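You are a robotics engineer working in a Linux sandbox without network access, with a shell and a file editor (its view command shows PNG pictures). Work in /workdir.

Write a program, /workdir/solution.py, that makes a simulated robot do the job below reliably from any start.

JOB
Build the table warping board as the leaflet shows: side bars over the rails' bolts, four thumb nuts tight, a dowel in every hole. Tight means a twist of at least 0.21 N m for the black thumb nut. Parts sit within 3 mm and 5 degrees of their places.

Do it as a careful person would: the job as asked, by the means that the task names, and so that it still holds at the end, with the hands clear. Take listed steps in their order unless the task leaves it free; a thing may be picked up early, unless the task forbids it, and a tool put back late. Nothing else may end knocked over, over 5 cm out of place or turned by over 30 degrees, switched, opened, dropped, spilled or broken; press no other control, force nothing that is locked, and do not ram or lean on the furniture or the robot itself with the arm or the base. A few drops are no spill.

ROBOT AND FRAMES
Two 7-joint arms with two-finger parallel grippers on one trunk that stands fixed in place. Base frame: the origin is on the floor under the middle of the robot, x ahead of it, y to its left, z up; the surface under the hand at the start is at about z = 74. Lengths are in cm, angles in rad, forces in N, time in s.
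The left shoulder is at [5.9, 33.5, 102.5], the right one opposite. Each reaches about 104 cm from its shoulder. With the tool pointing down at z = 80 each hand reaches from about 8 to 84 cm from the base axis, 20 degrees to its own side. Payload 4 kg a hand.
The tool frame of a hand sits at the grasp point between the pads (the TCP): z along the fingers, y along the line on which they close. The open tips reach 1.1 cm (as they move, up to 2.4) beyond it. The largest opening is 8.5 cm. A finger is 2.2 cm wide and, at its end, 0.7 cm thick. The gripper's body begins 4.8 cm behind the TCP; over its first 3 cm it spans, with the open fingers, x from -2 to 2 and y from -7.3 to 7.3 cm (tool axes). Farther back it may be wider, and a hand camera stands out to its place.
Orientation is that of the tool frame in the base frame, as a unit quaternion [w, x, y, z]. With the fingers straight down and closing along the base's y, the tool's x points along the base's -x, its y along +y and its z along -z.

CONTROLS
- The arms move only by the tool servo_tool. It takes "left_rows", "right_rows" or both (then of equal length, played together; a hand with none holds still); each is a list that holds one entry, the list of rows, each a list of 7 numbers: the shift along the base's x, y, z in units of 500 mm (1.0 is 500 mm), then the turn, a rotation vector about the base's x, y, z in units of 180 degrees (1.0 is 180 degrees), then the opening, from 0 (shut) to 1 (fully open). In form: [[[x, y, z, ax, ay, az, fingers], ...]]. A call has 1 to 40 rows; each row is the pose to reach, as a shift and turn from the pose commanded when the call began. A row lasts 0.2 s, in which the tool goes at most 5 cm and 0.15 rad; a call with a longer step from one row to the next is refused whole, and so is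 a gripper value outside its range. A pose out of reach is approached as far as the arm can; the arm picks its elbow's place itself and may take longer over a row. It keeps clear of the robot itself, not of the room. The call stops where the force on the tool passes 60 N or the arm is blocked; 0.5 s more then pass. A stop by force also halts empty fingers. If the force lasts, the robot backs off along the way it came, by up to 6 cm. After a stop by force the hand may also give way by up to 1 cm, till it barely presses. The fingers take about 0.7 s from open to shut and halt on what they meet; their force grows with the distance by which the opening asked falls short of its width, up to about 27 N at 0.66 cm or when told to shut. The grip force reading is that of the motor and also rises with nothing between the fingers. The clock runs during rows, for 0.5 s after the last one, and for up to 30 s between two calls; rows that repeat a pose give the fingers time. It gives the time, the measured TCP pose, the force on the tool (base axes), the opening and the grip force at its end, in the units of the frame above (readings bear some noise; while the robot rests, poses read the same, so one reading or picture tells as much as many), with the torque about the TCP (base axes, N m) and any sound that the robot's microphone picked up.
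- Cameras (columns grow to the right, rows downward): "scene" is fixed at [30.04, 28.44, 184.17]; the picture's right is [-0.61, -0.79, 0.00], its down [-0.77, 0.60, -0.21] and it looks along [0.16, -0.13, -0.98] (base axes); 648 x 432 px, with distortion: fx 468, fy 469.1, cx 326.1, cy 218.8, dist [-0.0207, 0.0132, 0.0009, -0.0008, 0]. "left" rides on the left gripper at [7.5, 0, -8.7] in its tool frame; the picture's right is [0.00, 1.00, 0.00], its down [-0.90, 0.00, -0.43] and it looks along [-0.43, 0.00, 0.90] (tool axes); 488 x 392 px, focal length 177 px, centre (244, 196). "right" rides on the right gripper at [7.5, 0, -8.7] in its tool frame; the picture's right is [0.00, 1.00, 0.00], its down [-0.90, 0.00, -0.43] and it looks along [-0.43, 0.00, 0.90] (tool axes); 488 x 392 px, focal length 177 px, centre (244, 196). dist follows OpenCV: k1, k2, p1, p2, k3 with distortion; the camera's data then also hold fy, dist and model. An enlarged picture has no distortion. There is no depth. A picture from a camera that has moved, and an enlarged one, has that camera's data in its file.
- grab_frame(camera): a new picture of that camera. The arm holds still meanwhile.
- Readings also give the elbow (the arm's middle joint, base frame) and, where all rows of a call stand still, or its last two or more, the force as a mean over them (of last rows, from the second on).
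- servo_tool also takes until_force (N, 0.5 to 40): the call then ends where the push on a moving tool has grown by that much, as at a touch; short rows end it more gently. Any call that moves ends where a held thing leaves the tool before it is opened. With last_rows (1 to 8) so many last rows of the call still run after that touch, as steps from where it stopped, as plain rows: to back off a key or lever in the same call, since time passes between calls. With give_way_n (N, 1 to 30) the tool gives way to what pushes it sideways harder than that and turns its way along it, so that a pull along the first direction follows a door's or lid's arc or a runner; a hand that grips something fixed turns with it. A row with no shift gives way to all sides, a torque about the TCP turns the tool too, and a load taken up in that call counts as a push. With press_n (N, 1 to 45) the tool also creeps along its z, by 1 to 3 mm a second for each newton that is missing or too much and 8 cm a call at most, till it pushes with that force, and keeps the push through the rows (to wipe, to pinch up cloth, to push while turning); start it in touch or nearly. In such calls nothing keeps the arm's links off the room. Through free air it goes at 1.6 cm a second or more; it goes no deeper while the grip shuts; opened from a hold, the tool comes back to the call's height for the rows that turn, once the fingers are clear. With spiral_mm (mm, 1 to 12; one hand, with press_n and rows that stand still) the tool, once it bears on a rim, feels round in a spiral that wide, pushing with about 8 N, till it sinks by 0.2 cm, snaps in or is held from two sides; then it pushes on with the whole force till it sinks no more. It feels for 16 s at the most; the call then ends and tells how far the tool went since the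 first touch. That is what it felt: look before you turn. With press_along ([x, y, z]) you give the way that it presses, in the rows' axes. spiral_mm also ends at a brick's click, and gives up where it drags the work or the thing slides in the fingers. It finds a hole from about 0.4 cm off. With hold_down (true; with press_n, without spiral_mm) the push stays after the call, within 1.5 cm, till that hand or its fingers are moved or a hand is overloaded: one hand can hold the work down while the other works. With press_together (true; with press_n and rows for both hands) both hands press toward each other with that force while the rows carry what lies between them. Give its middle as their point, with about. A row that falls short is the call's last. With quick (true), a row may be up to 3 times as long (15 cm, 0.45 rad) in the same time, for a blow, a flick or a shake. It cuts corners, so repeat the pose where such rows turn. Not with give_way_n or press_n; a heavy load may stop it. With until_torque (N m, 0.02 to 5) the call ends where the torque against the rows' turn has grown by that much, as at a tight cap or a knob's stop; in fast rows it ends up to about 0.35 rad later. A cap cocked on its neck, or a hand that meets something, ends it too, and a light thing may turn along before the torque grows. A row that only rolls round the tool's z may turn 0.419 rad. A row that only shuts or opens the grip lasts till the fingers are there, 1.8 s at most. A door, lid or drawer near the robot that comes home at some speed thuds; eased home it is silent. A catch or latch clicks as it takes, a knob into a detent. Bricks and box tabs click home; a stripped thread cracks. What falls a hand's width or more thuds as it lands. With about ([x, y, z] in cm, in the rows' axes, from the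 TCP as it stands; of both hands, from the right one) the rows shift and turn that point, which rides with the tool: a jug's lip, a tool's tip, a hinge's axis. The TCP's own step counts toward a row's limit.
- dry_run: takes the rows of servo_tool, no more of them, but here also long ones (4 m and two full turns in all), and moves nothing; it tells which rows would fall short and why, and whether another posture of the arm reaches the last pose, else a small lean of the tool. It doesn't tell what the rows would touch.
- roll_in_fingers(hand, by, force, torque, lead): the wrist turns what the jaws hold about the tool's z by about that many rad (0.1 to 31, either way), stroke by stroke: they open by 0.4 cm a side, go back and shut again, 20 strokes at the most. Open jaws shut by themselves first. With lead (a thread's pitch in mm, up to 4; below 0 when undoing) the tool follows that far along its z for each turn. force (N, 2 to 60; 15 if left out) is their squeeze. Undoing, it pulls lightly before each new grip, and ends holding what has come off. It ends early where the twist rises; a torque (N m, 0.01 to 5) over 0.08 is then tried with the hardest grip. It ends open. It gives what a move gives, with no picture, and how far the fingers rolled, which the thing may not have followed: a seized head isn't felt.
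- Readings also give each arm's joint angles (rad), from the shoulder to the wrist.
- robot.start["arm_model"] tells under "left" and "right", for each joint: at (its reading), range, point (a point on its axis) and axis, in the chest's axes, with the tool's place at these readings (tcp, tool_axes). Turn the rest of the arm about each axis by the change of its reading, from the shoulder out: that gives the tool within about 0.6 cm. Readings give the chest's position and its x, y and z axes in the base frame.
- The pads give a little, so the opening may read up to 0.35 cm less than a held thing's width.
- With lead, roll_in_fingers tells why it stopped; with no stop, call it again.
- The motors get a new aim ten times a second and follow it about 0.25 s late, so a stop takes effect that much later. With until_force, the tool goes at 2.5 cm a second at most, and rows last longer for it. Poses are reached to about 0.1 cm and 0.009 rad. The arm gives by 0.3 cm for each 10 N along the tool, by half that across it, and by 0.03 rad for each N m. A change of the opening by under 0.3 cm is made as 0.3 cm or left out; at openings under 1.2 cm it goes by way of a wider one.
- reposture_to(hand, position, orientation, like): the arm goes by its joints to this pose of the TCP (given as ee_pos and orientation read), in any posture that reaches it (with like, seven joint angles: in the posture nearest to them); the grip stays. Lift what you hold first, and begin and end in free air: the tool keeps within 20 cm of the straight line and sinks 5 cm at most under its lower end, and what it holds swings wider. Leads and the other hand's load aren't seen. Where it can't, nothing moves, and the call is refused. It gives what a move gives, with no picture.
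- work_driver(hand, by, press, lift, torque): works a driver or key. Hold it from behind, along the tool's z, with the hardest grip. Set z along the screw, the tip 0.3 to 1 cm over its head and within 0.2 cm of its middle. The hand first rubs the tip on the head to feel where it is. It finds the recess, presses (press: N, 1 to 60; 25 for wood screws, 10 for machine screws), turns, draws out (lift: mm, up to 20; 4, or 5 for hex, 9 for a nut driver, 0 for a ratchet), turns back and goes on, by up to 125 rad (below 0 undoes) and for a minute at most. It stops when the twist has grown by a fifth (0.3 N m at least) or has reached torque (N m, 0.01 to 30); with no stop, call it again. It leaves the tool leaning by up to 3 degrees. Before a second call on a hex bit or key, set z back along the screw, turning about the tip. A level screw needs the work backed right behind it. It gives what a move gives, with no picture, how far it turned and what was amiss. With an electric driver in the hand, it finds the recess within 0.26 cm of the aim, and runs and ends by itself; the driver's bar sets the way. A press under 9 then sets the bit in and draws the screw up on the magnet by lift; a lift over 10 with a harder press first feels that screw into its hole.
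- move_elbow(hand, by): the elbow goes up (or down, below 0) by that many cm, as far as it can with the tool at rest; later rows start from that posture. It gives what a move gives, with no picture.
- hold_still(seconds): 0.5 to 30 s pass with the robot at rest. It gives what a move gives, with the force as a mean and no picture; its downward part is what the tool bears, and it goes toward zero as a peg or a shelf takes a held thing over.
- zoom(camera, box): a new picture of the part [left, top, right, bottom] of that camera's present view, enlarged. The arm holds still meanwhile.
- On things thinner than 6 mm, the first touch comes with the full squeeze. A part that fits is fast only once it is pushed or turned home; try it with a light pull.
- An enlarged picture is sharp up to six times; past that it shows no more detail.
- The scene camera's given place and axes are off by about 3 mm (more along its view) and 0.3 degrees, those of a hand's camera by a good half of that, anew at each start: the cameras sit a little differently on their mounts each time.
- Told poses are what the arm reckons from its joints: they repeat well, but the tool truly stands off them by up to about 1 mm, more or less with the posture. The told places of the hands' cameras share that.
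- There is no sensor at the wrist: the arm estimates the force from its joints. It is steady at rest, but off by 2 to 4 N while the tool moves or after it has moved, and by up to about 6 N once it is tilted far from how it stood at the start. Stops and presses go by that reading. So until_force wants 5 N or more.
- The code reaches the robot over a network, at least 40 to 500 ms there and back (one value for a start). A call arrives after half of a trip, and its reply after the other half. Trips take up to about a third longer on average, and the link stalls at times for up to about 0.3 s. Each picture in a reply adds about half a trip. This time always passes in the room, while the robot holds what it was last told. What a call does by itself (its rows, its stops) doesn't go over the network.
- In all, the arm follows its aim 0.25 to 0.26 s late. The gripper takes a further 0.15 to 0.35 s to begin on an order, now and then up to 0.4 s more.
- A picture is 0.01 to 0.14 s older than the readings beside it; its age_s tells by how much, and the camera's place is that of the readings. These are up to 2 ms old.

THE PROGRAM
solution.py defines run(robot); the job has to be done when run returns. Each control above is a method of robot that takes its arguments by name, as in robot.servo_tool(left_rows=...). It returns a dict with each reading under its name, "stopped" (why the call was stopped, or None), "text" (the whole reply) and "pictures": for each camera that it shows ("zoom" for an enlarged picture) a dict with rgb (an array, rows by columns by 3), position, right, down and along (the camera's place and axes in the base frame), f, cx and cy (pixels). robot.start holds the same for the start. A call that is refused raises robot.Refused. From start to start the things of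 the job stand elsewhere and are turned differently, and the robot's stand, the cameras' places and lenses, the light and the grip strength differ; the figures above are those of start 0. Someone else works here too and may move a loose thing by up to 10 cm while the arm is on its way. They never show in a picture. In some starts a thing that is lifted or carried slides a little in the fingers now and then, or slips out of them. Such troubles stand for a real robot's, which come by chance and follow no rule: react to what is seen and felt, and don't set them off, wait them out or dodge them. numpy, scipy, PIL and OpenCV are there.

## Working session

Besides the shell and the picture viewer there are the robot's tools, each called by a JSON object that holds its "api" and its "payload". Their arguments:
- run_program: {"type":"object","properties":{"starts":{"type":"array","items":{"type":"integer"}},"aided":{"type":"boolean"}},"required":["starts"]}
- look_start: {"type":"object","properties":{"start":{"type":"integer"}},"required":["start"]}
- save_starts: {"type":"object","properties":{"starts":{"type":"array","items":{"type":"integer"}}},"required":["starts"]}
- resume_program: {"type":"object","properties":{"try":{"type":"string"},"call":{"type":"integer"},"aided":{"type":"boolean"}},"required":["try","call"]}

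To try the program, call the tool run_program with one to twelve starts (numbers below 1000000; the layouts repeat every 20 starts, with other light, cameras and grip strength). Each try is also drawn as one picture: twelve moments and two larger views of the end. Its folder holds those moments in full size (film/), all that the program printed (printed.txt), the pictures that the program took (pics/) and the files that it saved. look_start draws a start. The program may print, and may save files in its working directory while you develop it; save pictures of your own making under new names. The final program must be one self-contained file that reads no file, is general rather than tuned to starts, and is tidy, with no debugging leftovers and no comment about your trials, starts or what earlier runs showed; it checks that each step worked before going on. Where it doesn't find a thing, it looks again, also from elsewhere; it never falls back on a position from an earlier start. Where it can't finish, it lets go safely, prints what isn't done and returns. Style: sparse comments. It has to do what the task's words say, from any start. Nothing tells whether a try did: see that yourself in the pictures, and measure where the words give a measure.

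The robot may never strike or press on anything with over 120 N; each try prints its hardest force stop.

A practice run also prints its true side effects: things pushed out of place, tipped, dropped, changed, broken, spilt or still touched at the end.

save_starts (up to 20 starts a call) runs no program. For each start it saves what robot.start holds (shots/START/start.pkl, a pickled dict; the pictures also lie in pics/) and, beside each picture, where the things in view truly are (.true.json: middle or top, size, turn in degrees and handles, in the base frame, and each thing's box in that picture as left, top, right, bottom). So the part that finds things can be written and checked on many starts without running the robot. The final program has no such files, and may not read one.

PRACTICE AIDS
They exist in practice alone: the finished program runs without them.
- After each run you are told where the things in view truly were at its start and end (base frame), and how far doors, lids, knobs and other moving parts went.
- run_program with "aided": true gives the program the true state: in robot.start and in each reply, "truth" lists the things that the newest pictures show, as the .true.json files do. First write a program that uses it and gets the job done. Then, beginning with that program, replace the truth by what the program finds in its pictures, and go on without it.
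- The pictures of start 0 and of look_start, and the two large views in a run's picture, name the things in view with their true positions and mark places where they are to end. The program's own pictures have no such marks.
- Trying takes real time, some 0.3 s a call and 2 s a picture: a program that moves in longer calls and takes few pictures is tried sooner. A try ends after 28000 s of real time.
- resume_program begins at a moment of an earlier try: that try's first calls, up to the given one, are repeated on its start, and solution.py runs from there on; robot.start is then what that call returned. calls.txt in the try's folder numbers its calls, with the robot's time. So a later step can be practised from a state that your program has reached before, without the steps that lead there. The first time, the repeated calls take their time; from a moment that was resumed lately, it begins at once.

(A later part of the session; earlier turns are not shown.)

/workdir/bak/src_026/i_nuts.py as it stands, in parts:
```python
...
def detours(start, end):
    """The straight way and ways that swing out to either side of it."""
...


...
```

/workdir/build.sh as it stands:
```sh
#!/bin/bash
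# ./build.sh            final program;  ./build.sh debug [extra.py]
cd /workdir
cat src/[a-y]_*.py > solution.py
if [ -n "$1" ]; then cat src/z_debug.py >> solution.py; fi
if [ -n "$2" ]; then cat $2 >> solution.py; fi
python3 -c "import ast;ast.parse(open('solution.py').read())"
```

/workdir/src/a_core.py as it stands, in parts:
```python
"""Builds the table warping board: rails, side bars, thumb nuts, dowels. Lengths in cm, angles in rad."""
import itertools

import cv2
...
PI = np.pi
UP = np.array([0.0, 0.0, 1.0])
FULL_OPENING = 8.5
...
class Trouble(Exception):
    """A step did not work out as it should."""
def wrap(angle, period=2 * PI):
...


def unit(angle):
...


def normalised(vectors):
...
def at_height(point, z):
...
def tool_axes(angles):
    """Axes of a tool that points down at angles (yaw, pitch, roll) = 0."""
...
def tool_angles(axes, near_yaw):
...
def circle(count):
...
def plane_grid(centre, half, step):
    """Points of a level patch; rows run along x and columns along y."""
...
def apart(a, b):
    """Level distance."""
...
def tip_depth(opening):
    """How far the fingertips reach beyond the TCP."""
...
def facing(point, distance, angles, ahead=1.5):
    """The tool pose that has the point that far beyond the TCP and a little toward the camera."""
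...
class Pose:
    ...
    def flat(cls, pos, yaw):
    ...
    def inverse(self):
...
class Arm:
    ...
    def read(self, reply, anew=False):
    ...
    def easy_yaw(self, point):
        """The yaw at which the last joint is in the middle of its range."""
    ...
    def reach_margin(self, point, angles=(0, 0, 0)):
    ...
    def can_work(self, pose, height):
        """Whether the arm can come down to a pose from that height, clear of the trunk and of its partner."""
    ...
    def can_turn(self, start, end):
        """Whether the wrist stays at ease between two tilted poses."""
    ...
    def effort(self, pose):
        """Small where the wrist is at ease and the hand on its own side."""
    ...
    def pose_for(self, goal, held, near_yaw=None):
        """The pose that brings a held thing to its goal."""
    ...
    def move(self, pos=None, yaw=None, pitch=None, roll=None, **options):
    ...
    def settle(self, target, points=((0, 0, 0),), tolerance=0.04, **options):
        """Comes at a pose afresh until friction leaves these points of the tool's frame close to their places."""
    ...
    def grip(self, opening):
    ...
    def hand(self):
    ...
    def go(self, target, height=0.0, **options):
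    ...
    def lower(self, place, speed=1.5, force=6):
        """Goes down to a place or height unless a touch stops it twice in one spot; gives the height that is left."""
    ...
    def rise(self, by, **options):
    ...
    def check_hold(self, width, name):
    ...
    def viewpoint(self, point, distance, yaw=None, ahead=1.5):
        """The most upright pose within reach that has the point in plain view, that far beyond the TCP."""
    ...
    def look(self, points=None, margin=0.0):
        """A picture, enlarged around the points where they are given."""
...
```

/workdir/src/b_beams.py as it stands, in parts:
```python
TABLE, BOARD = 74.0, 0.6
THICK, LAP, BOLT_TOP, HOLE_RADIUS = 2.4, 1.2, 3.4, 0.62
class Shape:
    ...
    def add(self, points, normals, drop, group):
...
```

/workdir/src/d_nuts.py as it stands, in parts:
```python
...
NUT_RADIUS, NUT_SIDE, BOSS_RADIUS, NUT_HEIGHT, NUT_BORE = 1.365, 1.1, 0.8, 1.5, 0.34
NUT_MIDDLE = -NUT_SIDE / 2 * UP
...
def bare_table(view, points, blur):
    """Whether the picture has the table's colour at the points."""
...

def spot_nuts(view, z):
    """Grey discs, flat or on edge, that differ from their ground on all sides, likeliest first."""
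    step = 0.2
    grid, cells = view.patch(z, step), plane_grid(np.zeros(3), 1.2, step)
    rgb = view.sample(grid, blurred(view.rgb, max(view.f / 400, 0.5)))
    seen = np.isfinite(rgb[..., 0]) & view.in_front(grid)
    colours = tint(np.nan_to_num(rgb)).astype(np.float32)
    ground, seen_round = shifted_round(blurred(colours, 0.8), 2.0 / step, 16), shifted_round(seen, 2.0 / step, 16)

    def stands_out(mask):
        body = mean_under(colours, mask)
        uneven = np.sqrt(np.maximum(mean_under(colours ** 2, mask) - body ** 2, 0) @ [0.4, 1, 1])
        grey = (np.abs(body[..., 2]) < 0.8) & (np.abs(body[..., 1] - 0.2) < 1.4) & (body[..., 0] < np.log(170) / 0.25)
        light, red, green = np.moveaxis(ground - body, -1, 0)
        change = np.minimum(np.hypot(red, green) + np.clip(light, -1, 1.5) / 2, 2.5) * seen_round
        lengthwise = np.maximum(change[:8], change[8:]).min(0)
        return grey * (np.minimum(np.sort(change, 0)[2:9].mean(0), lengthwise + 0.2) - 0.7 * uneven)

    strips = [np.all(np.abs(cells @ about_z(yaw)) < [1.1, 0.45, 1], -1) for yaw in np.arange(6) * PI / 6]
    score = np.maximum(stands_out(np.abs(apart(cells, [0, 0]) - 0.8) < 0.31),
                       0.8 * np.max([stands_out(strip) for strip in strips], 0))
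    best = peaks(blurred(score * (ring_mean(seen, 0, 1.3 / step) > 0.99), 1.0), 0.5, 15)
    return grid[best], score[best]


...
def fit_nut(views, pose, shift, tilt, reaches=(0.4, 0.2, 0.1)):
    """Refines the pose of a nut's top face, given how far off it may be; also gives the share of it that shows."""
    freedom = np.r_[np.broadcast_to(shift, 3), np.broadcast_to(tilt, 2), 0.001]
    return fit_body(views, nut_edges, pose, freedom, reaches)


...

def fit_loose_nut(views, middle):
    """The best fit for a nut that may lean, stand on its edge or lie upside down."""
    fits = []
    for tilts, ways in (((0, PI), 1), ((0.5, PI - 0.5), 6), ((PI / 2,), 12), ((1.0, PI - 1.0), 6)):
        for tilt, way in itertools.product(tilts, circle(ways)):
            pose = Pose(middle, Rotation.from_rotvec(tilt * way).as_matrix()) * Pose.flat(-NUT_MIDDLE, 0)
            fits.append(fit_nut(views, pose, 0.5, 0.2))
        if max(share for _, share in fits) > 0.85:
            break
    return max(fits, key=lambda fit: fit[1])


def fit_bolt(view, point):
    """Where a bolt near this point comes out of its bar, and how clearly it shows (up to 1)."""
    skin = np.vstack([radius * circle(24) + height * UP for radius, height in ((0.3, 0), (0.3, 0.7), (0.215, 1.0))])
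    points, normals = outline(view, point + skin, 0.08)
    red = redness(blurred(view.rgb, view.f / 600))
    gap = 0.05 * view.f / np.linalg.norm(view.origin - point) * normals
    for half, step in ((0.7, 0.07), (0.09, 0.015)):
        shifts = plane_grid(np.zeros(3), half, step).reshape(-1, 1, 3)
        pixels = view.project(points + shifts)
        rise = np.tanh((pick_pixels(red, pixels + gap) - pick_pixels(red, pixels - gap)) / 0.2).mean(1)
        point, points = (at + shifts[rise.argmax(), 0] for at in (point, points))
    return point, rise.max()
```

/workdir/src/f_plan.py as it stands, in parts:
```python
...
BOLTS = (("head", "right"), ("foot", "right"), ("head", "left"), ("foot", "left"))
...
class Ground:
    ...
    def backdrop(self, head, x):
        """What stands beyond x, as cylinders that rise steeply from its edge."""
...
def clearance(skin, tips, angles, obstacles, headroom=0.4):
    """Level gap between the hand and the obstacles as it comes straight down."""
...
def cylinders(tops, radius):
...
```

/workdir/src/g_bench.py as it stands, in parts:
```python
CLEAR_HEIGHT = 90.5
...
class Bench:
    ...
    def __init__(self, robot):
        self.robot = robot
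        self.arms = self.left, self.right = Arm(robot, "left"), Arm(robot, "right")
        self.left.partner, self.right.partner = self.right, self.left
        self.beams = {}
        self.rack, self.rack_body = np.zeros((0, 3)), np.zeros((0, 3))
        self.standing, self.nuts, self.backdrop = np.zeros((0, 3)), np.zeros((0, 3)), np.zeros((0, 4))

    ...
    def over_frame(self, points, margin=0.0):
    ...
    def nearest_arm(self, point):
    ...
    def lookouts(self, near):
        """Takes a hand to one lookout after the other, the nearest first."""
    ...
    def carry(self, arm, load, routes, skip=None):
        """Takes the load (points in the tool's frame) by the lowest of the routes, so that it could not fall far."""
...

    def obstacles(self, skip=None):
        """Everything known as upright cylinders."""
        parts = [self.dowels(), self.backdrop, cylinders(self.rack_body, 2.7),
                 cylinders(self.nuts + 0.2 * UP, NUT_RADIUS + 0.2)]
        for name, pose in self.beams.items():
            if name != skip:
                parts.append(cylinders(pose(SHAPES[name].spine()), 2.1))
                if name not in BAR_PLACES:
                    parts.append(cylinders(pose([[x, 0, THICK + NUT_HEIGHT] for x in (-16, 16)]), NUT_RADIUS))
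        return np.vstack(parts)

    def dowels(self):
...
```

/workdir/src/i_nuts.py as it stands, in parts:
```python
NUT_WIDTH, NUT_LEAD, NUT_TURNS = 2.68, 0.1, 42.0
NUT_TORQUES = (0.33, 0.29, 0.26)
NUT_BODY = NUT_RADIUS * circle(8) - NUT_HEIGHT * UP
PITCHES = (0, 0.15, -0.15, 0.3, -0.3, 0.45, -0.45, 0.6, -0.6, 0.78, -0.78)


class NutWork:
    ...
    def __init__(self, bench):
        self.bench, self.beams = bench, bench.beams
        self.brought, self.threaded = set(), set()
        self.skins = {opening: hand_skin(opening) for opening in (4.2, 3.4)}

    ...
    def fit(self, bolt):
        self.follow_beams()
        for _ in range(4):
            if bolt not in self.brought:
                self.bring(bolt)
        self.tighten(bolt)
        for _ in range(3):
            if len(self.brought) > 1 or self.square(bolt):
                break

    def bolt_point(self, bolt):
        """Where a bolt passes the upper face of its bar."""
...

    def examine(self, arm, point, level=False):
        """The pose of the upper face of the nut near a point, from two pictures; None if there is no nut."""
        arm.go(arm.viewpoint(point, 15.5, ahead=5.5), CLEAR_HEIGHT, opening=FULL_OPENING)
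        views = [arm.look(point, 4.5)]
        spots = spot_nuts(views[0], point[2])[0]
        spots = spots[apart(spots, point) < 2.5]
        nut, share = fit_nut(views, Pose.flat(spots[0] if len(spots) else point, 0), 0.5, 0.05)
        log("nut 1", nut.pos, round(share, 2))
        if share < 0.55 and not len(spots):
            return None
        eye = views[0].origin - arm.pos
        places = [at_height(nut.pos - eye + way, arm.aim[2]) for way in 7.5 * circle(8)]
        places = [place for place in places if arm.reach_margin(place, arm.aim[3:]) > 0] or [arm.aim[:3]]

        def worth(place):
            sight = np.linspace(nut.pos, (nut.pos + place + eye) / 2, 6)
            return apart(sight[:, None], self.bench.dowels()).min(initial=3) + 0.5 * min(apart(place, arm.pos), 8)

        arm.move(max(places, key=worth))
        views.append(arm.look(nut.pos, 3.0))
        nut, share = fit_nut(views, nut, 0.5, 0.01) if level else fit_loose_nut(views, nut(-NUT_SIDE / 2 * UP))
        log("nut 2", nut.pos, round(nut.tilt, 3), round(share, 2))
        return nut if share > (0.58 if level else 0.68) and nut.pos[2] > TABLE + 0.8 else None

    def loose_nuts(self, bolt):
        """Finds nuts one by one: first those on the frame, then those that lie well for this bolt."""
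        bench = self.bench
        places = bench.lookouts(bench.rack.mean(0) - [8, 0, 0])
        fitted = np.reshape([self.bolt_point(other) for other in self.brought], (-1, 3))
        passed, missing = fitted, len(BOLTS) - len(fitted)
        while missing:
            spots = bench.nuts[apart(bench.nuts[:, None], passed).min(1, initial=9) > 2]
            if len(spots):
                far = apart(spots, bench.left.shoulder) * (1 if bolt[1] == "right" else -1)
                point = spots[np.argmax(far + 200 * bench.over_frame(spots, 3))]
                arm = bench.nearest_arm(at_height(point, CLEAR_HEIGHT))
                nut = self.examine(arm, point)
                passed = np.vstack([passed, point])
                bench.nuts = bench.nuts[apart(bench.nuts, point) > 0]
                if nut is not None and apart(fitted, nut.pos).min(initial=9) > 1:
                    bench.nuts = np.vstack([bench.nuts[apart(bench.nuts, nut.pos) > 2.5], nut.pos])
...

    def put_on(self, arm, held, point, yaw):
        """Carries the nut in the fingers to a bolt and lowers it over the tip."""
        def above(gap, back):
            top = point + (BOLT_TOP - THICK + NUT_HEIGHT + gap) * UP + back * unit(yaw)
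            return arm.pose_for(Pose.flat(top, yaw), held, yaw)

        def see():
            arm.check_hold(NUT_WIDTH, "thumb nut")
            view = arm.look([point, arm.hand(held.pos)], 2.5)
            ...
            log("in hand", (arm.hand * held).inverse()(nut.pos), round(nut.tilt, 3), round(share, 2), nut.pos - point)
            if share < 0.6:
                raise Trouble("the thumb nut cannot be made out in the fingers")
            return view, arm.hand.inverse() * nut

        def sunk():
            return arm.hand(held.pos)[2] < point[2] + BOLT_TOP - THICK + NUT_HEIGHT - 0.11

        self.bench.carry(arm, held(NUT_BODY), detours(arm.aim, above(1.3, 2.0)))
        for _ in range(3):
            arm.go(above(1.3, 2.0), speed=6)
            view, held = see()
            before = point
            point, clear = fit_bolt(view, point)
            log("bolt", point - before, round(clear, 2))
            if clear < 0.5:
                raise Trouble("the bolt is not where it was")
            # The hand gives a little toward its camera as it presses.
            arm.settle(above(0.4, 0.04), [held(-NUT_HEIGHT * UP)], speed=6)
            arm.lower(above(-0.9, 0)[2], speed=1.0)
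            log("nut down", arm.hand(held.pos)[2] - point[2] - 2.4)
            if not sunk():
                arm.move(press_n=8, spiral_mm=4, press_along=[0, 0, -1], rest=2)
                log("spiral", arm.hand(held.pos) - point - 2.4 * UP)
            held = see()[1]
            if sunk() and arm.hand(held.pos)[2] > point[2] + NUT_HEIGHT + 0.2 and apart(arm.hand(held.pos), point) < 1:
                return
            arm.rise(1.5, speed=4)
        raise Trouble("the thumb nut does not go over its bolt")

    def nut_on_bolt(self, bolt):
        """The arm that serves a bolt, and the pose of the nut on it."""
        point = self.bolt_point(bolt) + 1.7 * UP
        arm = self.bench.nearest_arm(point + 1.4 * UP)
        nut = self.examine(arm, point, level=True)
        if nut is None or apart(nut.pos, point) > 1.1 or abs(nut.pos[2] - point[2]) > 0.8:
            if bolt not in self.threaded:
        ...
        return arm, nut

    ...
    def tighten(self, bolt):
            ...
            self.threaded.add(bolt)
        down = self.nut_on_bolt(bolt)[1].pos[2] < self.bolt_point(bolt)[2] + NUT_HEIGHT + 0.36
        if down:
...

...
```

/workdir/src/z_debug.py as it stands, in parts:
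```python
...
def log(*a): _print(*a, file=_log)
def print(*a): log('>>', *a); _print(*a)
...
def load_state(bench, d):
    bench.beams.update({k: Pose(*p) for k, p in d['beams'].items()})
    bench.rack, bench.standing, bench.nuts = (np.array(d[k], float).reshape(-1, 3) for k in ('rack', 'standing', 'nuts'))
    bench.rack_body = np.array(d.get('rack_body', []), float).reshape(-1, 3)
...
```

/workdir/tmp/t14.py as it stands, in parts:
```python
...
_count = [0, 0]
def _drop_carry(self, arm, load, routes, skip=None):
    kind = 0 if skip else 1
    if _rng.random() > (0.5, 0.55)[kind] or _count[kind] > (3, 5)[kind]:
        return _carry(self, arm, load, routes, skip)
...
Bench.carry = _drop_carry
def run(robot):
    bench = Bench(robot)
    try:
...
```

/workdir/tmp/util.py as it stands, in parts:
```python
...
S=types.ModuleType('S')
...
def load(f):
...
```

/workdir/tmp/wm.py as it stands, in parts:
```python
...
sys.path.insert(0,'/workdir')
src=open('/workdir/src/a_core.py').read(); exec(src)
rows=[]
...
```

```bash
cd /workdir && cat src/e_dowels.py src/c_calib.py
```

```text
# A dowel is given by its two ends; the second is the one that is gripped, GRASP_DEPTH in from it.
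DOWEL_LENGTH, DOWEL_RADIUS, GRASP_DEPTH, HOLE_DEPTH, RACK_FOOT = 11.0, 0.6, 1.5, 1.8, 0.8
DOWEL_WEIGHTS = np.array([0.5, 0.25, 0.25])


def upright(tops, length=DOWEL_LENGTH - HOLE_DEPTH):
    """The ends of standing dowels, as far as they are out of their holes."""
    return np.asarray(tops)[..., None, :] - [length * UP, 0 * UP]


def dowel_marks(view):
    """The tint, a lightness in which dowels stand out from what they lie on, and where the hue suits them."""
    rgb = blurred(view.rgb, max(view.f / 700, 0.6))
    hue = (redness(rgb) > -0.05) & (redness(rgb) < 0.38) & (greenness(rgb) < 0.28)
    return tint(rgb).astype(np.float32), np.dstack([np.log(rgb @ [0.4, 0.2, 0.4] + 6), hue]).astype(np.float32)


def dowel_match(view, ends, gap, pale):
    """For dowels between these ends (n x 2 x 3), how clearly their sides and each of their ends show (up to 1).

    Where the light falls on a dowel it is pale; else any change of colour counts."""
    marks = dowel_marks(view)[pale]

    def marks_at(points):
        return pick_pixels(marks, view.project(points).reshape(len(ends), -1, 2)).reshape(*points.shape[:-1], -1)

    def contrast(points, ways):
        inner, outer = marks_at(points - gap * ways), marks_at(points + gap * ways)
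        if pale:
            return np.clip((inner[..., 0] - outer[..., 0]) / 0.15, -0.3, 1) * inner[..., 1]
        return np.tanh(np.sum((inner - outer) ** 2, -1) / 0.6)

    axes, sights = normalised(ends - ends[:, ::-1]), normalised(ends - view.origin)
    across = normalised(np.cross(axes[:, :1], sights[:, :1]))
    spine = np.linspace(ends[:, 0], ends[:, 1], 14, axis=1)[:, 1:-1]
    sides = np.minimum(*(contrast(spine + DOWEL_RADIUS * way, way) for way in (across, -across)))
    slant = np.sum(axes * sights, -1, keepdims=True)
    along, slant, across = normalised(axes - slant * sights)[:, :, None], np.abs(slant)[..., None], across[:, None]
    cos, sin = (wave(np.linspace(-1, 1, 7))[:, None] for wave in (np.cos, np.sin))
    rims = ends[:, :, None] + 0.48 * (cos * slant * along + sin * across)
    tips = contrast(rims, normalised(cos * along + sin * slant * across)).mean(2)
    if not pale:
        beyond = marks_at(rims[:, :, 3:4] + along * [[0.3], [-0.25], [-0.5], [-0.75]])
        odd = np.sum((beyond - np.median(marks_at(spine), 1)[:, None, None])[..., 1:] ** 2, -1)
        alike = 1 / (1 + (odd / 3) ** 2)
        tips *= alike[..., 1:].min(2) * (1 - 0.35 * alike[..., 0])
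    return np.c_[sides.mean(1), tips]


def dowel_scores(views, ends, gap, pale):
    chunks = np.array_split(ends, len(ends) // 8000 + 1)
    return np.vstack([np.mean([dowel_match(view, chunk, gap, pale) for view in views], 0) for chunk in chunks])


def fit_dowel(views, ends, shift, tilt, across=(0.6, 0.8, 0), pale=False):
    """Finds a dowel near these ends, given how far off its grasp point and its lean may be (y lies across).

    Also tells how clearly its sides and ends show."""
    axis, length = normalised(ends[1] - ends[0]), np.linalg.norm(ends[1] - ends[0])
    side = normalised(np.cross(across, axis))
    start = Pose(ends[1] - GRASP_DEPTH * axis, np.c_[side, np.cross(axis, side), axis])
    local = upright(GRASP_DEPTH * UP, length)
    skin = np.vstack([radius * circle(36) + local[0] + height * UP
                      for radius, height in ((0.46, 0), (0.6, 0.3), (0.6, length - 0.3), (0.46, length))])
    freedom = np.r_[np.broadcast_to(shift, 3), np.broadcast_to(tilt, 2), 0.001]
    change, draws = np.zeros(6), freedom * np.random.default_rng(0).normal(size=(3000, 6))
    for share, gap in ((1.3, 0.3), (0.6, 0.18), (0.3, 0.1)):
        trials = change + share * draws
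        axes = Rotation.from_rotvec(trials[:, 3:]).apply(UP)
        scores = dowel_scores(views, start(trials[:, None, :3] + local[:, 2:] * axes[:, None]), gap, pale)
        change = trials[np.argmax(scores @ DOWEL_WEIGHTS - 0.005 * np.sum((trials / freedom) ** 2, 1))]
    pose, _ = fit_body(views, lambda view, at: outline(view, at(skin), 0.4), start, freedom, (0.15, 0.07), change)
    return pose(local), np.maximum(dowel_scores(views, pose(local)[None], 0.25 if pale else 0.12, pale)[0], 0)


def spot_standing_dowels(views, centre, half):
    """Tops at the height of the centre on which all the views agree, best first."""
    step = 0.2
    grid, scores = plane_grid(centre, half, step), []
    for view in views:
        light, hue = np.moveaxis(np.nan_to_num(view.sample(grid, dowel_marks(view)[1])), -1, 0)
        rise = ring_mean(light, 0, 0.4 / step) - np.sort(shifted_round(light, 0.95 / step, 16), 0)[8:11].mean(0)
        body = dowel_scores([view], upright(grid.reshape(-1, 3)), 0.3, True) @ [0.4, 0.3, 0.3]
        scores.append((np.clip(rise / 0.2, -0.3, 1) * ring_mean(hue, 0, 0.4 / step) + body.reshape(hue.shape)) / 2)
    score = blurred((np.mean(scores, 0) + np.min(scores, 0)) / 2, 0.7)
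    cells = peaks(score, 0.33, 19)
    log("tops", score[cells])
    return grid[cells]


def pale_ridges(view, centre, half):
    """Middles and directions of strips as wide as a dowel at the height of the centre, best first."""
    marks, found, ridges = dowel_marks(view)[1], [], []
    for yaw in np.arange(0, PI, 0.08):
        grid = Pose.flat(centre, yaw)(plane_grid(np.zeros(3), half, 0.2))
        light, hue = np.moveaxis(np.nan_to_num(view.sample(grid, marks)), -1, 0)
        ridge = np.clip((light - np.maximum(np.roll(light, 5, 1), np.roll(light, -5, 1))) / 0.2, 0, 1) * hue
        score = blurred(ndimage.uniform_filter1d(ridge, 45, 0), 1.5)
        cells = peaks(score, 0.25, (41, 7))
        found += [(value, point, yaw) for value, point in zip(score[cells], grid[cells])]
    for _, point, yaw in sorted(found, key=lambda entry: -entry[0]):
        if all(np.any(np.abs(other.inverse()(point)[:2]) > [6, 0.9]) for other in ridges):
            ridges.append(Pose.flat(point, yaw))
    return ridges


def spot_fallen_dowels(views, centre, half):
    """The ends of what looks like dowels that lie or lean around the centre, best first."""
    found, eye = [], views[0].origin
    slide, rise, slope = (values.reshape(-1, 1, 1) for values in np.meshgrid(
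        np.arange(-3, 3.1, 0.5), np.arange(-1.2, 6, 0.3), np.arange(-1.2, 1.21, 0.06)))
    for ridge in pale_ridges(views[0], at_height(centre, TABLE + 1.8), half)[:30]:
        way, sight = ridge.axes[:, 0], (eye - ridge.pos) / (eye - ridge.pos)[2]
        axes = np.cos(slope) * way + np.sin(slope) * normalised(sight - sight @ way * way)
        trials = ridge.pos + slide * way + rise * sight + axes * [[-DOWEL_LENGTH / 2], [DOWEL_LENGTH / 2]]
        trials = trials[np.abs(trials[:, :, 2].min(1) - TABLE - 1.9) < 1.7]
        scores = dowel_scores(views, trials, 0.4, True) @ DOWEL_WEIGHTS
        if scores.max() > 0.4:
            ends, shown = fit_dowel(views, trials[scores.argmax()], 0.3, 0.04, pale=True)
            found.append((shown[0] * shown.prod(), ends))
    log("fallen?", sorted([round(score, 2) for score, _ in found])[::-1][:4])
    return [ends for score, ends in sorted(found, key=lambda entry: -entry[0]) if score > 0.12]


def calibrate(arm, bar, height):
    """Finds how the camera sits on the hand by looking at a side bar from several sides."""
    middle = bar([0, 0, THICK])
    easy = arm.easy_yaw(middle)
    views, marks = [], []
    for distance, turn, pitch, roll in ((24, 0, 0, 0), (16, 0, -0.35, 0), (16, 0, 0.35, 0), (14, 1.5, 0, 0),
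                                        (17, 0.7, 0, 0.3), (17, -0.7, 0, -0.3), (14, -1.5, 0, 0)):
        target = facing(middle, distance, (easy + turn, pitch, roll))
        if arm.reach_margin(target[:3], target[3:]) < 0 or not arm.travel(target, height):
            continue
        view = arm.look(bar(BAR.holes), 4.0)
        pose, inliers = fit_edges(view, BAR, best_near(view, BAR, bar), np.array([1, 1, 0.5, 0.02, 0.02, 0.1]))
        marks += [(view, hole, view.project(pose(hole)))
                  for k, hole in enumerate(BAR.holes) if inliers[BAR.groups == k].mean() > 0.6]
        views.append(view)
    if len({id(view) for view, _, _ in marks}) < max(4, len(views) - 1):
        raise Trouble("the camera could not be checked against a side bar")

    def errors(values):
        pose = bar.nudged(np.r_[values[6:9], 0, 0, values[9]])
        for view in views:
            view.set_mount(values[:6])
        misses = [view.on_plane(pixel, pose(hole)[2]) - pose(hole) for view, hole, pixel in marks]
        return np.r_[np.array(misses)[:, :2].ravel() / 0.05, values[:3] / 0.18, values[3:6] / 0.004]

    fit = least_squares(errors, np.zeros(10), loss="soft_l1")
    log("calib", len(marks), fit.x, fit.fun[:-6].std() * 0.05)
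    if np.percentile(np.abs(fit.fun), 90) > 3:
        raise Trouble("the side bar moved while the camera was checked")
    arm.mount, arm.calibrated = fit.x[:6], True
```

View /workdir/tmp/m.png

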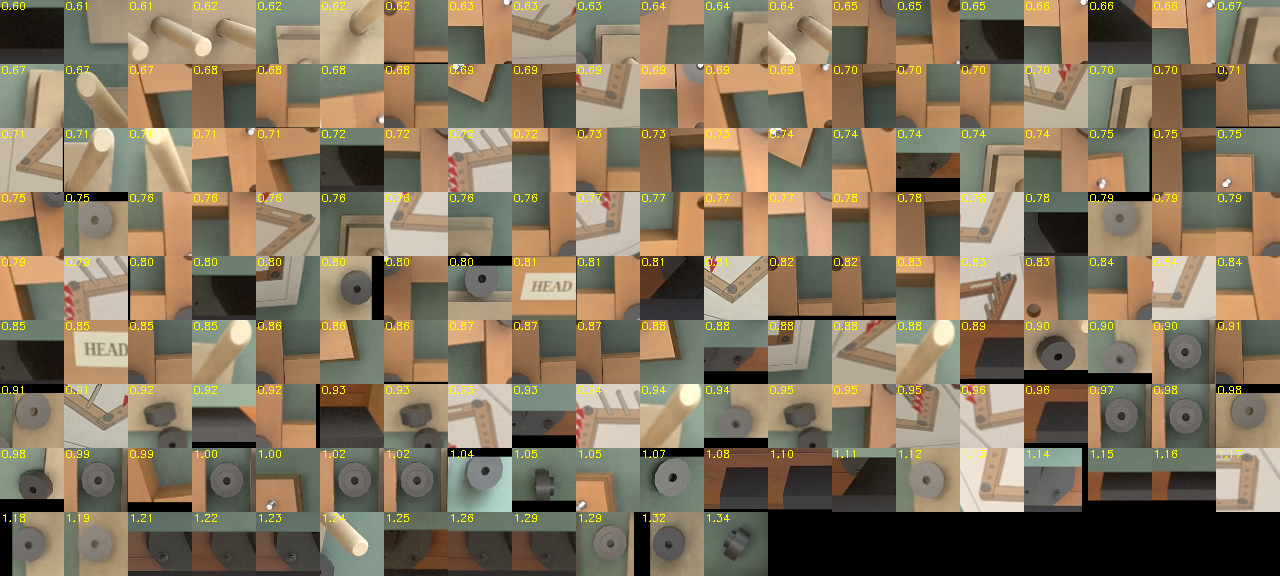

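```bash
cd /workdir && python3 - <<'EOF'
import re
p='src/a_core.py'; s=open(p).read()
s=s.replace("import itertools\n","import functools\nimport itertools\nfrom collections import namedtuple\n")
open(p,'w').write(s)

p='src/d_nuts.py'; s=open(p).read()
a=s.index("def fit_loose_nut"); b=s.index("def fit_bolt")
s=s[:a]+'''def nut_pose(middle, yaw, tilt):
    return Pose(middle, Rotation.from_euler("ZY", [yaw, tilt]).as_matrix()) * Pose.flat(-NUT_MIDDLE, 0)


def nearest_spot(view, point):
    """The likeliest nut close to a point, if there is one."""
    spots = spot_nuts(view, point[2])[0]
    return next(iter(spots[apart(spots, point) < 2.5]), None)


def fit_loose_nut(views, top):
    """The best fit for a nut that may lean, stand on its edge or lie upside down; its y axis is level."""
    spots = [nearest_spot(view, top) for view in views]
    rays = [normalised((top if spot is None else spot) - view.origin) for view, spot in zip(views, spots)]
    across = [np.eye(3) - np.outer(ray, ray) for ray in rays]
    middle = np.linalg.solve(sum(across), sum(part @ view.origin for part, view in zip(across, views))) - 0.3 * UP
    fits = []
    for tilts, ways in (((0, PI), 1), ((0.5, PI - 0.5), 6), ((PI / 2,), 12), ((1.0, PI - 1.0), 6)):
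        for tilt, yaw in itertools.product(tilts, np.arange(ways) * 2 * PI / ways):
            fits.append(fit_nut(views, nut_pose(middle, yaw, tilt), 0.5, 0.2))
        if max(share for _, share in fits) > 0.85:
            break
    nut, share = max(fits, key=lambda fit: fit[1])
    x, y, z = nut.axes[:, 2]
    tilt = np.arctan2(np.hypot(x, y), z)
    odd = wrap(tilt, PI / 2)
    return nut_pose(nut(NUT_MIDDLE), np.arctan2(y, x), tilt - odd * (abs(odd) < 0.1)), share


'''+s[b:]
s=s.replace('''"""Refines the pose of a nut's top face, given how far''','''"""Refines the pose of a nut, given how far''')
open(p,'w').write(s)

p='src/g_bench.py'; s=open(p).read()
s=s.replace("self.standing, self.nuts, self.backdrop = np.zeros((0, 3)), np.zeros((0, 3)), np.zeros((0, 4))",
"self.standing, self.nuts, self.backdrop = np.zeros((0, 3)), np.zeros((0, 4)), np.zeros((0, 4))")
a=s.index("    def spot_nuts"); b=s.index("    def obstacles")
s=s[:a]+'''    def note_nut(self, top, score=2.0):
        """Keeps the place of what may be a loose nut and how much it looks like one."""
        self.nuts = np.vstack([self.nuts[apart(self.nuts, top) > 2], np.r_[top, score]])

    def spot_nuts(self, arm):
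        """Notes what looks like a nut in enlarged pictures from where the hand is."""
        tall = self.backdrop[self.backdrop[:, 3] > TABLE + 6]
        for ahead, aside in itertools.product((11, -5), (-9, 9)):
            view = arm.look(at_height(arm.pos + [ahead, aside, 0], TABLE), 12)
            for top, score in zip(*spot_nuts(view, TABLE + 1.8)):
                known = self.nuts[apart(self.nuts, top) <= 2, 3].max(initial=0.7)
                if score > known and top[0] > 20 and apart(tall, top).min(initial=9) > 1.5:
                    log("nut?", top, score)
                    self.note_nut(top, score)

'''+s[b:]
s=s.replace("cylinders(self.nuts + 0.2 * UP, NUT_RADIUS + 0.2)]","cylinders(self.nuts[self.nuts[:, 3] > 0.85, :3] + 0.2 * UP, NUT_RADIUS + 0.2)]")
open(p,'w').write(s)

p='src/z_debug.py'; s=open(p).read()
s=s.replace("    bench.rack, bench.standing, bench.nuts = (np.array(d[k], float).reshape(-1, 3) for k in ('rack', 'standing', 'nuts'))",
"    bench.rack, bench.standing = (np.array(d[k], float).reshape(-1, 3) for k in ('rack', 'standing'))\n    bench.nuts = np.array([(list(n) + [2.0])[:4] for n in d['nuts']], float).reshape(-1, 4)")
open(p,'w').write(s)

p='src/i_nuts.py'; s=open(p).read()
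s=s.replace('''NUT_BODY = NUT_RADIUS * circle(8) - NUT_HEIGHT * UP
PITCHES = (0, 0.15, -0.15, 0.3, -0.3, 0.45, -0.45, 0.6, -0.6, 0.78, -0.78)
''','''NUT_BODY = np.vstack([NUT_RADIUS * circle(8) - depth * UP for depth in (0, NUT_HEIGHT)])
# How far the fingertips go past the middle of a nut, and how far they are shifted upward along their width.
BITES = ((0.55, 0), (0.3, 0), (0.12, 0), (0.12, 0.3), (0.08, 0.6))
# The pitch is that of the hand against the nut, the gap that between the hand and other things.
NutGrasp = namedtuple("NutGrasp", "arm opening pose pitch gap")
''')
s=s.replace("self.brought, self.threaded = set(), set()","self.brought, self.threaded, self.blocked = set(), set(), []")
s=s.replace("""        for _ in range(4):
            if bolt not in self.brought:""","""        for _ in range(6):
            if bolt not in self.brought:""")
a=s.index("    def examine"); b=s.index("    def put_on")
s=s[:a]+'''    def examine(self, arm, point, level=False):
        """The pose of the nut near a point, from two pictures; None if there is no nut."""
        arm.go(arm.viewpoint(point, 15.5, ahead=5.5), CLEAR_HEIGHT, opening=FULL_OPENING)
        views = [arm.look(point, 4.5)]
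        spot = nearest_spot(views[0], point)
        nut, share = fit_nut(views, Pose.flat(point if spot is None else spot, 0), 0.5, 0.05)
        log("nut 1", nut.pos, round(share, 2))
        if share < 0.55 and spot is None:
            return None
        eye = views[0].origin - arm.pos
        places = [at_height(nut.pos - eye + way, arm.aim[2]) for way in 7.5 * circle(8)]
        places = [place for place in places if arm.reach_margin(place, arm.aim[3:]) > 0] or [arm.aim[:3]]

        def worth(place):
            sight = np.linspace(nut.pos, (nut.pos + place + eye) / 2, 6)
            return apart(sight[:, None], self.bench.dowels()).min(initial=3) + 0.5 * min(apart(place, arm.pos), 8)

        arm.move(max(places, key=worth))
        views.append(arm.look(nut.pos, 3.0))
        nut, share = fit_nut(views, nut, 0.5, 0.01) if level else fit_loose_nut(views, nut.pos)
        log("nut 2", nut(NUT_MIDDLE), round(np.arccos(nut.axes[2, 2].clip(-1, 1)), 3), round(share, 2))
        return nut if share > (0.58 if level else 0.68) and nut(NUT_MIDDLE)[2] > TABLE + 0.1 else None

    def loose_nuts(self, bolt):
        """Finds nuts one by one: the plain ones first, of those any on the frame, then what lies well for this bolt."""
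        bench = self.bench
        places = bench.lookouts(bench.rack.mean(0) - [8, 0, 0])
        fitted = np.reshape([self.bolt_point(other) for other in self.brought], (-1, 3))
        passed, missing = fitted, len(BOLTS) - len(fitted)
        while missing:
            spots = bench.nuts[apart(bench.nuts[:, None], passed).min(1, initial=9) > 2]
            if len(spots):
                far = apart(spots, bench.left.shoulder) * (1 if bolt[1] == "right" else -1)
                worth = far + 100 * bench.over_frame(spots[:, :3], 3) + 1000 * np.minimum(spots[:, 3], 1.15)
                point = spots[np.argmax(worth), :3]
                passed, bench.nuts = np.vstack([passed, point]), bench.nuts[apart(bench.nuts, point) > 0]
                arm = bench.nearest_arm(at_height(point, CLEAR_HEIGHT))
                nut = self.examine(arm, point)
                if nut is not None and apart(fitted, nut.pos).min(initial=9) > 1:
                    bench.note_nut(nut(NUT_MIDDLE) - NUT_MIDDLE)
                    passed, missing = np.vstack([passed, nut(NUT_MIDDLE)]), missing - 1
                    yield nut, arm.look(nut.pos, 6.0)
            elif (arm := next(places, None)) is not None:
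                bench.spot_nuts(arm)
            else:
                return

    def grasps(self, nut, view, obstacles):
        """The ways to take a nut across its rim, best first."""
        middle, options = nut(NUT_MIDDLE), []
        grid = plane_grid(at_height(middle, TABLE + BOARD), 5.0, 0.5)
        raised = ~bare_table(view, grid, 2.0) & (apart(grid, middle) > NUT_RADIUS + 0.5)
        obstacles = np.vstack([obstacles, cylinders(grid[raised] - 0.25 * UP, 0.1)])
        for pitch, spin, opening in itertools.product(np.arange(-20, 20) * PI / 20, np.arange(24) * PI / 12, self.skins):
            axes, skin = nut.axes @ tool_axes((spin, pitch, 0)), self.skins[opening]
            if axes[2, 2] > -0.66 or abs(axes[2, 1]) > 0.5:
                continue
            for depth, shift in BITES:
                tips = middle + axes @ [shift * np.sign(axes[2, 0]), 0, depth]
                if (tips + skin @ axes.T)[:, 2].min() < TABLE + 0.1:
                    continue
                gap = clearance(skin, tips, tool_angles(axes, 0), obstacles)
                gap -= sum(apart(tips, other.pos) < 1.5 and abs(axes[:, 1] @ other.axes[:, 1]) > 0.9
                           for other in self.blocked)
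                worth = 4 * min(gap, 0.5) + depth - shift + 0.2 * opening - 1.5 * abs(wrap(pitch, PI / 2)) - abs(axes[2, 1])
                for arm in self.bench.arms:
                    pose = np.r_[tips - tip_depth(NUT_WIDTH) * axes[:, 2], tool_angles(axes, arm.easy_yaw(tips))]
                    if arm.can_work(pose, CLEAR_HEIGHT):
                        options.append((worth - arm.effort(pose), NutGrasp(arm, opening, pose, pitch, gap)))
                if gap > 0.5:
                    break
        return [grasp for _, grasp in sorted(options, key=lambda option: -option[0])]

    def landings(self, point, tilt, obstacles, arm, pitch):
        """The poses, easiest first, in which a nut can be set on a bolt (no tilt given) or set down and taken again."""
        if tilt is None:
            pitches, steepest_pitch, obstacles = [pitch], 0.32, self.bench.dowels()
        else:
            pitches, steepest_pitch = [wrap(pitch + tilt), np.sin(tilt) * PI / 4], 0.8
        found = []
        for yaw in arm.easy_yaw(point) + np.array(sorted(np.linspace(-2.1, 2.1, 15), key=abs)):
            stands = [(point + UP + back * unit(yaw), (yaw, each, 0)) for each in pitches for back in (0, 2)]
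            poses = [facing(tips, tip_depth(NUT_WIDTH), angles, 0) for tips, angles in stands]
            if (abs(pitches[0]) < steepest_pitch and all(arm.can_work(pose, CLEAR_HEIGHT) for pose in poses)
                    and all(clearance(self.skins[4.2], *stand, obstacles) > 0.8 for stand in stands)):
                found.append(poses[0])
        return found

    def plan(self, bolt):
        """A nut and a way to take it to the bolt, or else into the frame, there to lie as nearly upright as may be."""
        relays = self.bench.middle([[6, 0, 0], [0, 3, 0], [-6, 0, 0]])
        goals = [(self.bolt_point(bolt), None)] + [(at, tilt) for tilt in (0, PI / 2, -PI / 2, PI) for at in relays]
        best, best_gap = None, -np.inf
        for nut, view in self.loose_nuts(bolt):
            obstacles = self.bench.obstacles()
            obstacles = obstacles[apart(obstacles, nut(NUT_MIDDLE)) > 0.01]
            grasps = self.grasps(nut, view, obstacles)
            for point, tilt in goals:
                landings = functools.lru_cache(None)(functools.partial(self.landings, point, tilt, obstacles))
                for grasp in grasps:
                    ends = landings(grasp.arm, grasp.pitch) if grasp.gap > best_gap else ()
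                    end = next((end for end in ends if grasp.arm.can_turn(grasp.pose, end)), None)
                    if end is not None:
                        best, best_gap = (nut, grasp, point, end[3], tilt), grasp.gap
                        if best_gap > 0.15:
                            return best
        if best is None:
            raise Trouble("no thumb nut is to be seen within reach")
        return best

    def bring(self, bolt):
        nut, grasp, point, yaw, tilt = self.plan(bolt)
        log("plan", grasp.arm.side, grasp.opening, grasp.pose[:3], np.degrees(grasp.pose[3:]).round(), round(grasp.pitch, 2), round(grasp.gap, 2), np.degrees(yaw).round(), point, tilt)
        arm, held = grasp.arm, self.pick(nut, grasp)
        if tilt is None:
            self.put_on(arm, held, point, yaw)
            self.brought.add(bolt)
        else:
            goal = nut_pose(point, yaw, tilt)
            goal.pos[2] += TABLE - goal(NUT_BODY)[:, 2].min()
            end = arm.pose_for(goal, held, yaw)
            self.bench.carry(arm, held(NUT_BODY), detours(arm.aim, end))
            arm.lower(end[2] - 0.3)
            self.bench.note_nut(at_height(point, TABLE + NUT_HEIGHT))
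        arm.grip(4.0)
        arm.rise(3)

    def pick(self, nut, grasp):
        """Grips a nut; gives its pose in the hand."""
        arm, across = grasp.arm, tool_axes(grasp.pose[3:])[:, 1]
        back = np.r_[UP - across[2] * across, 0, 0, 0]
        arm.go(grasp.pose + 3 * back, CLEAR_HEIGHT, opening=grasp.opening, speed=12)
        found, share = fit_nut([arm.look(nut.pos, 3.0)], nut, (0.4, 0.4, 0.05), 0.01)
        log("nut 3", found.pos - nut.pos, share)
        if share < 0.5:
            raise Trouble("the thumb nut has moved")
        pose = grasp.pose + np.r_[found.pos - nut.pos, 0, 0, 0]
        arm.go(pose + 1.6 * back, speed=6)
        if arm.lower(pose[:3], force=8) > 0.3:
            self.blocked.append(Pose(found(NUT_MIDDLE), arm.axes))
            raise Trouble("something is in the way at the thumb nut")
        arm.grip(0)
        arm.check_hold(NUT_WIDTH, "thumb nut")
        self.bench.nuts = self.bench.nuts[apart(self.bench.nuts, nut(NUT_MIDDLE)) > 1]
        return Pose(arm.hand.inverse()(found.pos) * [1, 0, 1], tool_axes((0, grasp.pitch, 0)).T)

'''+s[b:]
s=s.replace("detours(arm.aim, above(1.3, 2.0)))","detours(arm.aim, above(1.2, 2.0)))")
s=s.replace("arm.go(above(1.3, 2.0), speed=6)","arm.go(above(1.2, 2.0), speed=6)")
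s=s.replace("arm.settle(above(0.4, 0.04)","arm.settle(above(0.3, 0.04)")
s=s.replace("arm.lower(above(-0.9, 0)[2], speed=1.0)","arm.lower(above(-1.0, 0)[2], speed=1.0)")
s=s.replace("BOLT_TOP - THICK + NUT_HEIGHT - 0.11","BOLT_TOP - THICK + NUT_HEIGHT - 0.21")
s=s.replace("> point[2] + NUT_HEIGHT + 0.2 and","> point[2] + NUT_HEIGHT + 0.1 and")
s=s.replace("NUT_HEIGHT + 0.36","NUT_HEIGHT + 0.26")
s=s.replace("abs(nut.pos[2] - point[2]) > 0.8:","not -0.47 < nut.pos[2] - point[2] < 0.8:")
open(p,'w').write(s)
EOF
grep -n "BOLT_TOP\b.*=" src/*.py | head -3; cd tmp; cat > n3.py <<'EOF'
from util import *
import time
S.log=lambda *a:None
rec=pickle.load(open('nutrec.pkl','rb'))
down={9,10,11,12,13,21,22,23,25,27,30,31,32,64,65,67,68,69,73,75,76,77}; edge={15,26,61}
for k,(r,a,b,p) in enumerate(rec):
    if len(sys.argv)>1 and str(k) not in sys.argv[1:]: continue
    vs=[view(r,a),view(r,b)]; t=time.time()
    spot=S.nearest_spot(vs[0],S.at_height(p,75.8))
    n,s1=S.fit_nut(vs[:1],S.Pose.flat(p if spot is None else spot,0),0.5,0.05)
    n,sh=S.fit_loose_nut(vs,n.pos)
    print(k,'DOWN' if k in down else 'EDGE' if k in edge else 'up',round(s1,2),round(n(S.NUT_MIDDLE)[2],2),round(np.arccos(n.axes[2,2].clip(-1,1)),2),round(sh,2),round(time.time()-t,1),end=' | ')
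EOF
python3 n3.py
```

```text
src/b_beams.py:4:THICK, LAP, BOLT_TOP, HOLE_RADIUS = 2.4, 1.2, 3.4, 0.62
0 up 1.0 75.05 0.0 0.91 0.4 | 1 up 1.0 75.62 0.0 0.95 0.3 | 2 up 0.89 78.02 0.0 0.86 1.5 | 3 up 0.82 77.32 0.0 0.85 3.7 | 4 up 1.0 75.69 0.0 0.93 0.3 | 5 up 1.0 75.67 0.0 0.95 0.3 | 6 up 1.0 75.62 0.0 0.99 0.3 | 7 up 0.9 77.95 0.0 0.9 0.3 | 8 up 0.82 77.36 0.0 0.86 0.3 | 9 DOWN 1.0 74.73 3.14 0.91 0.3 | 10 DOWN 0.99 74.72 3.14 0.91 0.3 | 11 DOWN 0.82 76.93 3.14 0.88 0.3 | 12 DOWN 0.85 76.91 3.14 0.87 0.3 | 13 DOWN 0.85 76.97 3.14 0.87 0.3 | 14 up 0.99 74.97 0.0 0.94 0.3 | 15 EDGE 0.28 75.19 1.57 0.89 2.4 | 16 up 0.78 75.12 0.5 0.95 0.3 | 17 up 0.83 77.94 0.0 0.89 1.3 | 18 up 0.8 77.36 0.0 0.83 3.7 | 19 up 0.99 75.55 0.0 0.95 0.4 | 20 up 0.77 77.65 0.72 0.92 1.5 | 21 DOWN 1.0 74.65 3.14 0.92 0.4 | 22 DOWN 1.0 74.65 3.14 0.9 0.3 | 23 DOWN 1.0 74.58 3.14 0.93 0.4 | 24 up 1.0 75.53 0.0 0.97 0.3 | 25 DOWN 1.0 74.57 3.14 0.87 0.4 | 26 EDGE 0.47 75.23 1.57 0.92 2.7 | 27 DOWN 0.86 76.9 3.14 0.89 0.4 | 28 up 1.0 75.02 0.0 0.93 0.3 | 29 up 0.98 74.98 0.0 0.92 0.4 | 30 DOWN 1.0 74.58 3.14 0.9 0.3 | 31 DOWN 0.86 76.81 3.14 0.81 4.1 | 32 DOWN 0.85 76.89 3.14 0.84 3.3 | 33 up 0.98 75.04 0.0 0.91 0.3 | 34 up 0.85 77.92 0.15 0.73 3.4 | 35 up 0.78 77.3 0.0 0.81 3.9 | 36 up 1.0 74.99 0.0 0.93 0.3 | 37 up 1.0 75.0 0.0 0.92 0.4 | 38 up 0.84 77.87 0.0 0.88 0.4 | 39 up 0.8 77.32 0.0 0.81 3.8 | 40 up 0.87 74.96 0.18 0.91 0.4 | 41 up 0.79 77.99 0.0 0.82 3.8 | 42 up 0.78 77.39 0.0 0.81 3.6 | 43 up 0.99 75.7 0.0 0.95 0.3 | 44 up 0.85 77.95 0.0 0.88 1.3 | 45 up 0.78 77.29 0.0 0.8 3.0 | 46 up 0.99 75.6 0.0 0.96 0.3 | 47 up 0.9 77.81 0.17 0.79 3.4 | 48 up 0.78 77.33 0.0 0.84 3.7 | 49 up 1.0 75.63 0.0 0.89 0.3 | 50 up 1.0 75.65 0.0 0.93 0.3 | 51 up 0.99 75.56 0.0 0.93 0.3 | 52 up 0.86 75.09 0.13 0.88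 1.3 | 53 up 0.99 75.03 0.0 0.97 0.3 | 54 up 0.84 77.95 0.16 0.78 3.7 | 55 up 0.8 77.36 0.0 0.8 3.6 | 56 up 1.0 75.13 0.11 0.93 0.3 | 57 up 0.88 77.91 0.0 0.89 0.3 | 58 up 0.86 77.4 0.0 0.87 1.2 | 59 up 1.0 75.68 0.0 0.95 0.3 | 60 up 1.0 75.65 0.0 0.97 0.3 | 61 EDGE 0.53 75.36 1.57 0.98 2.5 | 62 up 1.0 75.66 0.0 0.96 0.3 | 63 up 0.99 75.13 0.0 0.92 0.3 | 64 DOWN 0.99 74.67 3.14 0.88 0.3 | 65 DOWN 0.82 77.56 2.73 0.95 1.3 | 66 up 1.0 75.11 0.0 0.91 0.3 | 67 DOWN 0.75 77.6 2.72 0.91 1.3 | 68 DOWN 0.96 76.97 3.14 0.94 0.3 | 69 DOWN 0.89 76.98 3.14 0.91 0.3 | 70 up 0.97 75.05 0.0 0.96 0.3 | 71 up 0.99 75.01 0.0 0.94 0.3 | 72 up 0.99 75.0 0.0 0.89 0.3 | 73 DOWN 1.0 74.66 3.14 0.88 0.3 | 74 up 0.99 75.03 0.0 0.97 0.3 | 75 DOWN 1.0 74.61 3.14 0.94 0.3 | 76 DOWN 0.82 76.99 3.14 0.83 3.3 | 77 DOWN 0.91 76.94 3.14 0.84 3.3 | 
```

```bash
cd /workdir && python3 - <<'EOF'
s=open('tmp/t14.py').read()
s=s.replace("_rng.random() > (0.5, 0.55)[kind] or _count[kind] > (3, 5)[kind]","_rng.random() > (0.0, 0.45)[kind] or _count[kind] > (3, 5)[kind]")
s=s.replace("def run(robot):","NutWork.tighten = lambda self, bolt: self.nut_on_bolt(bolt)\nNutWork.square = lambda self, bolt: True\ndef run(robot):")
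open('tmp/t15.py','w').write(s)
EOF
./build.sh d tmp/t15.py
```

```text
(no output)
```

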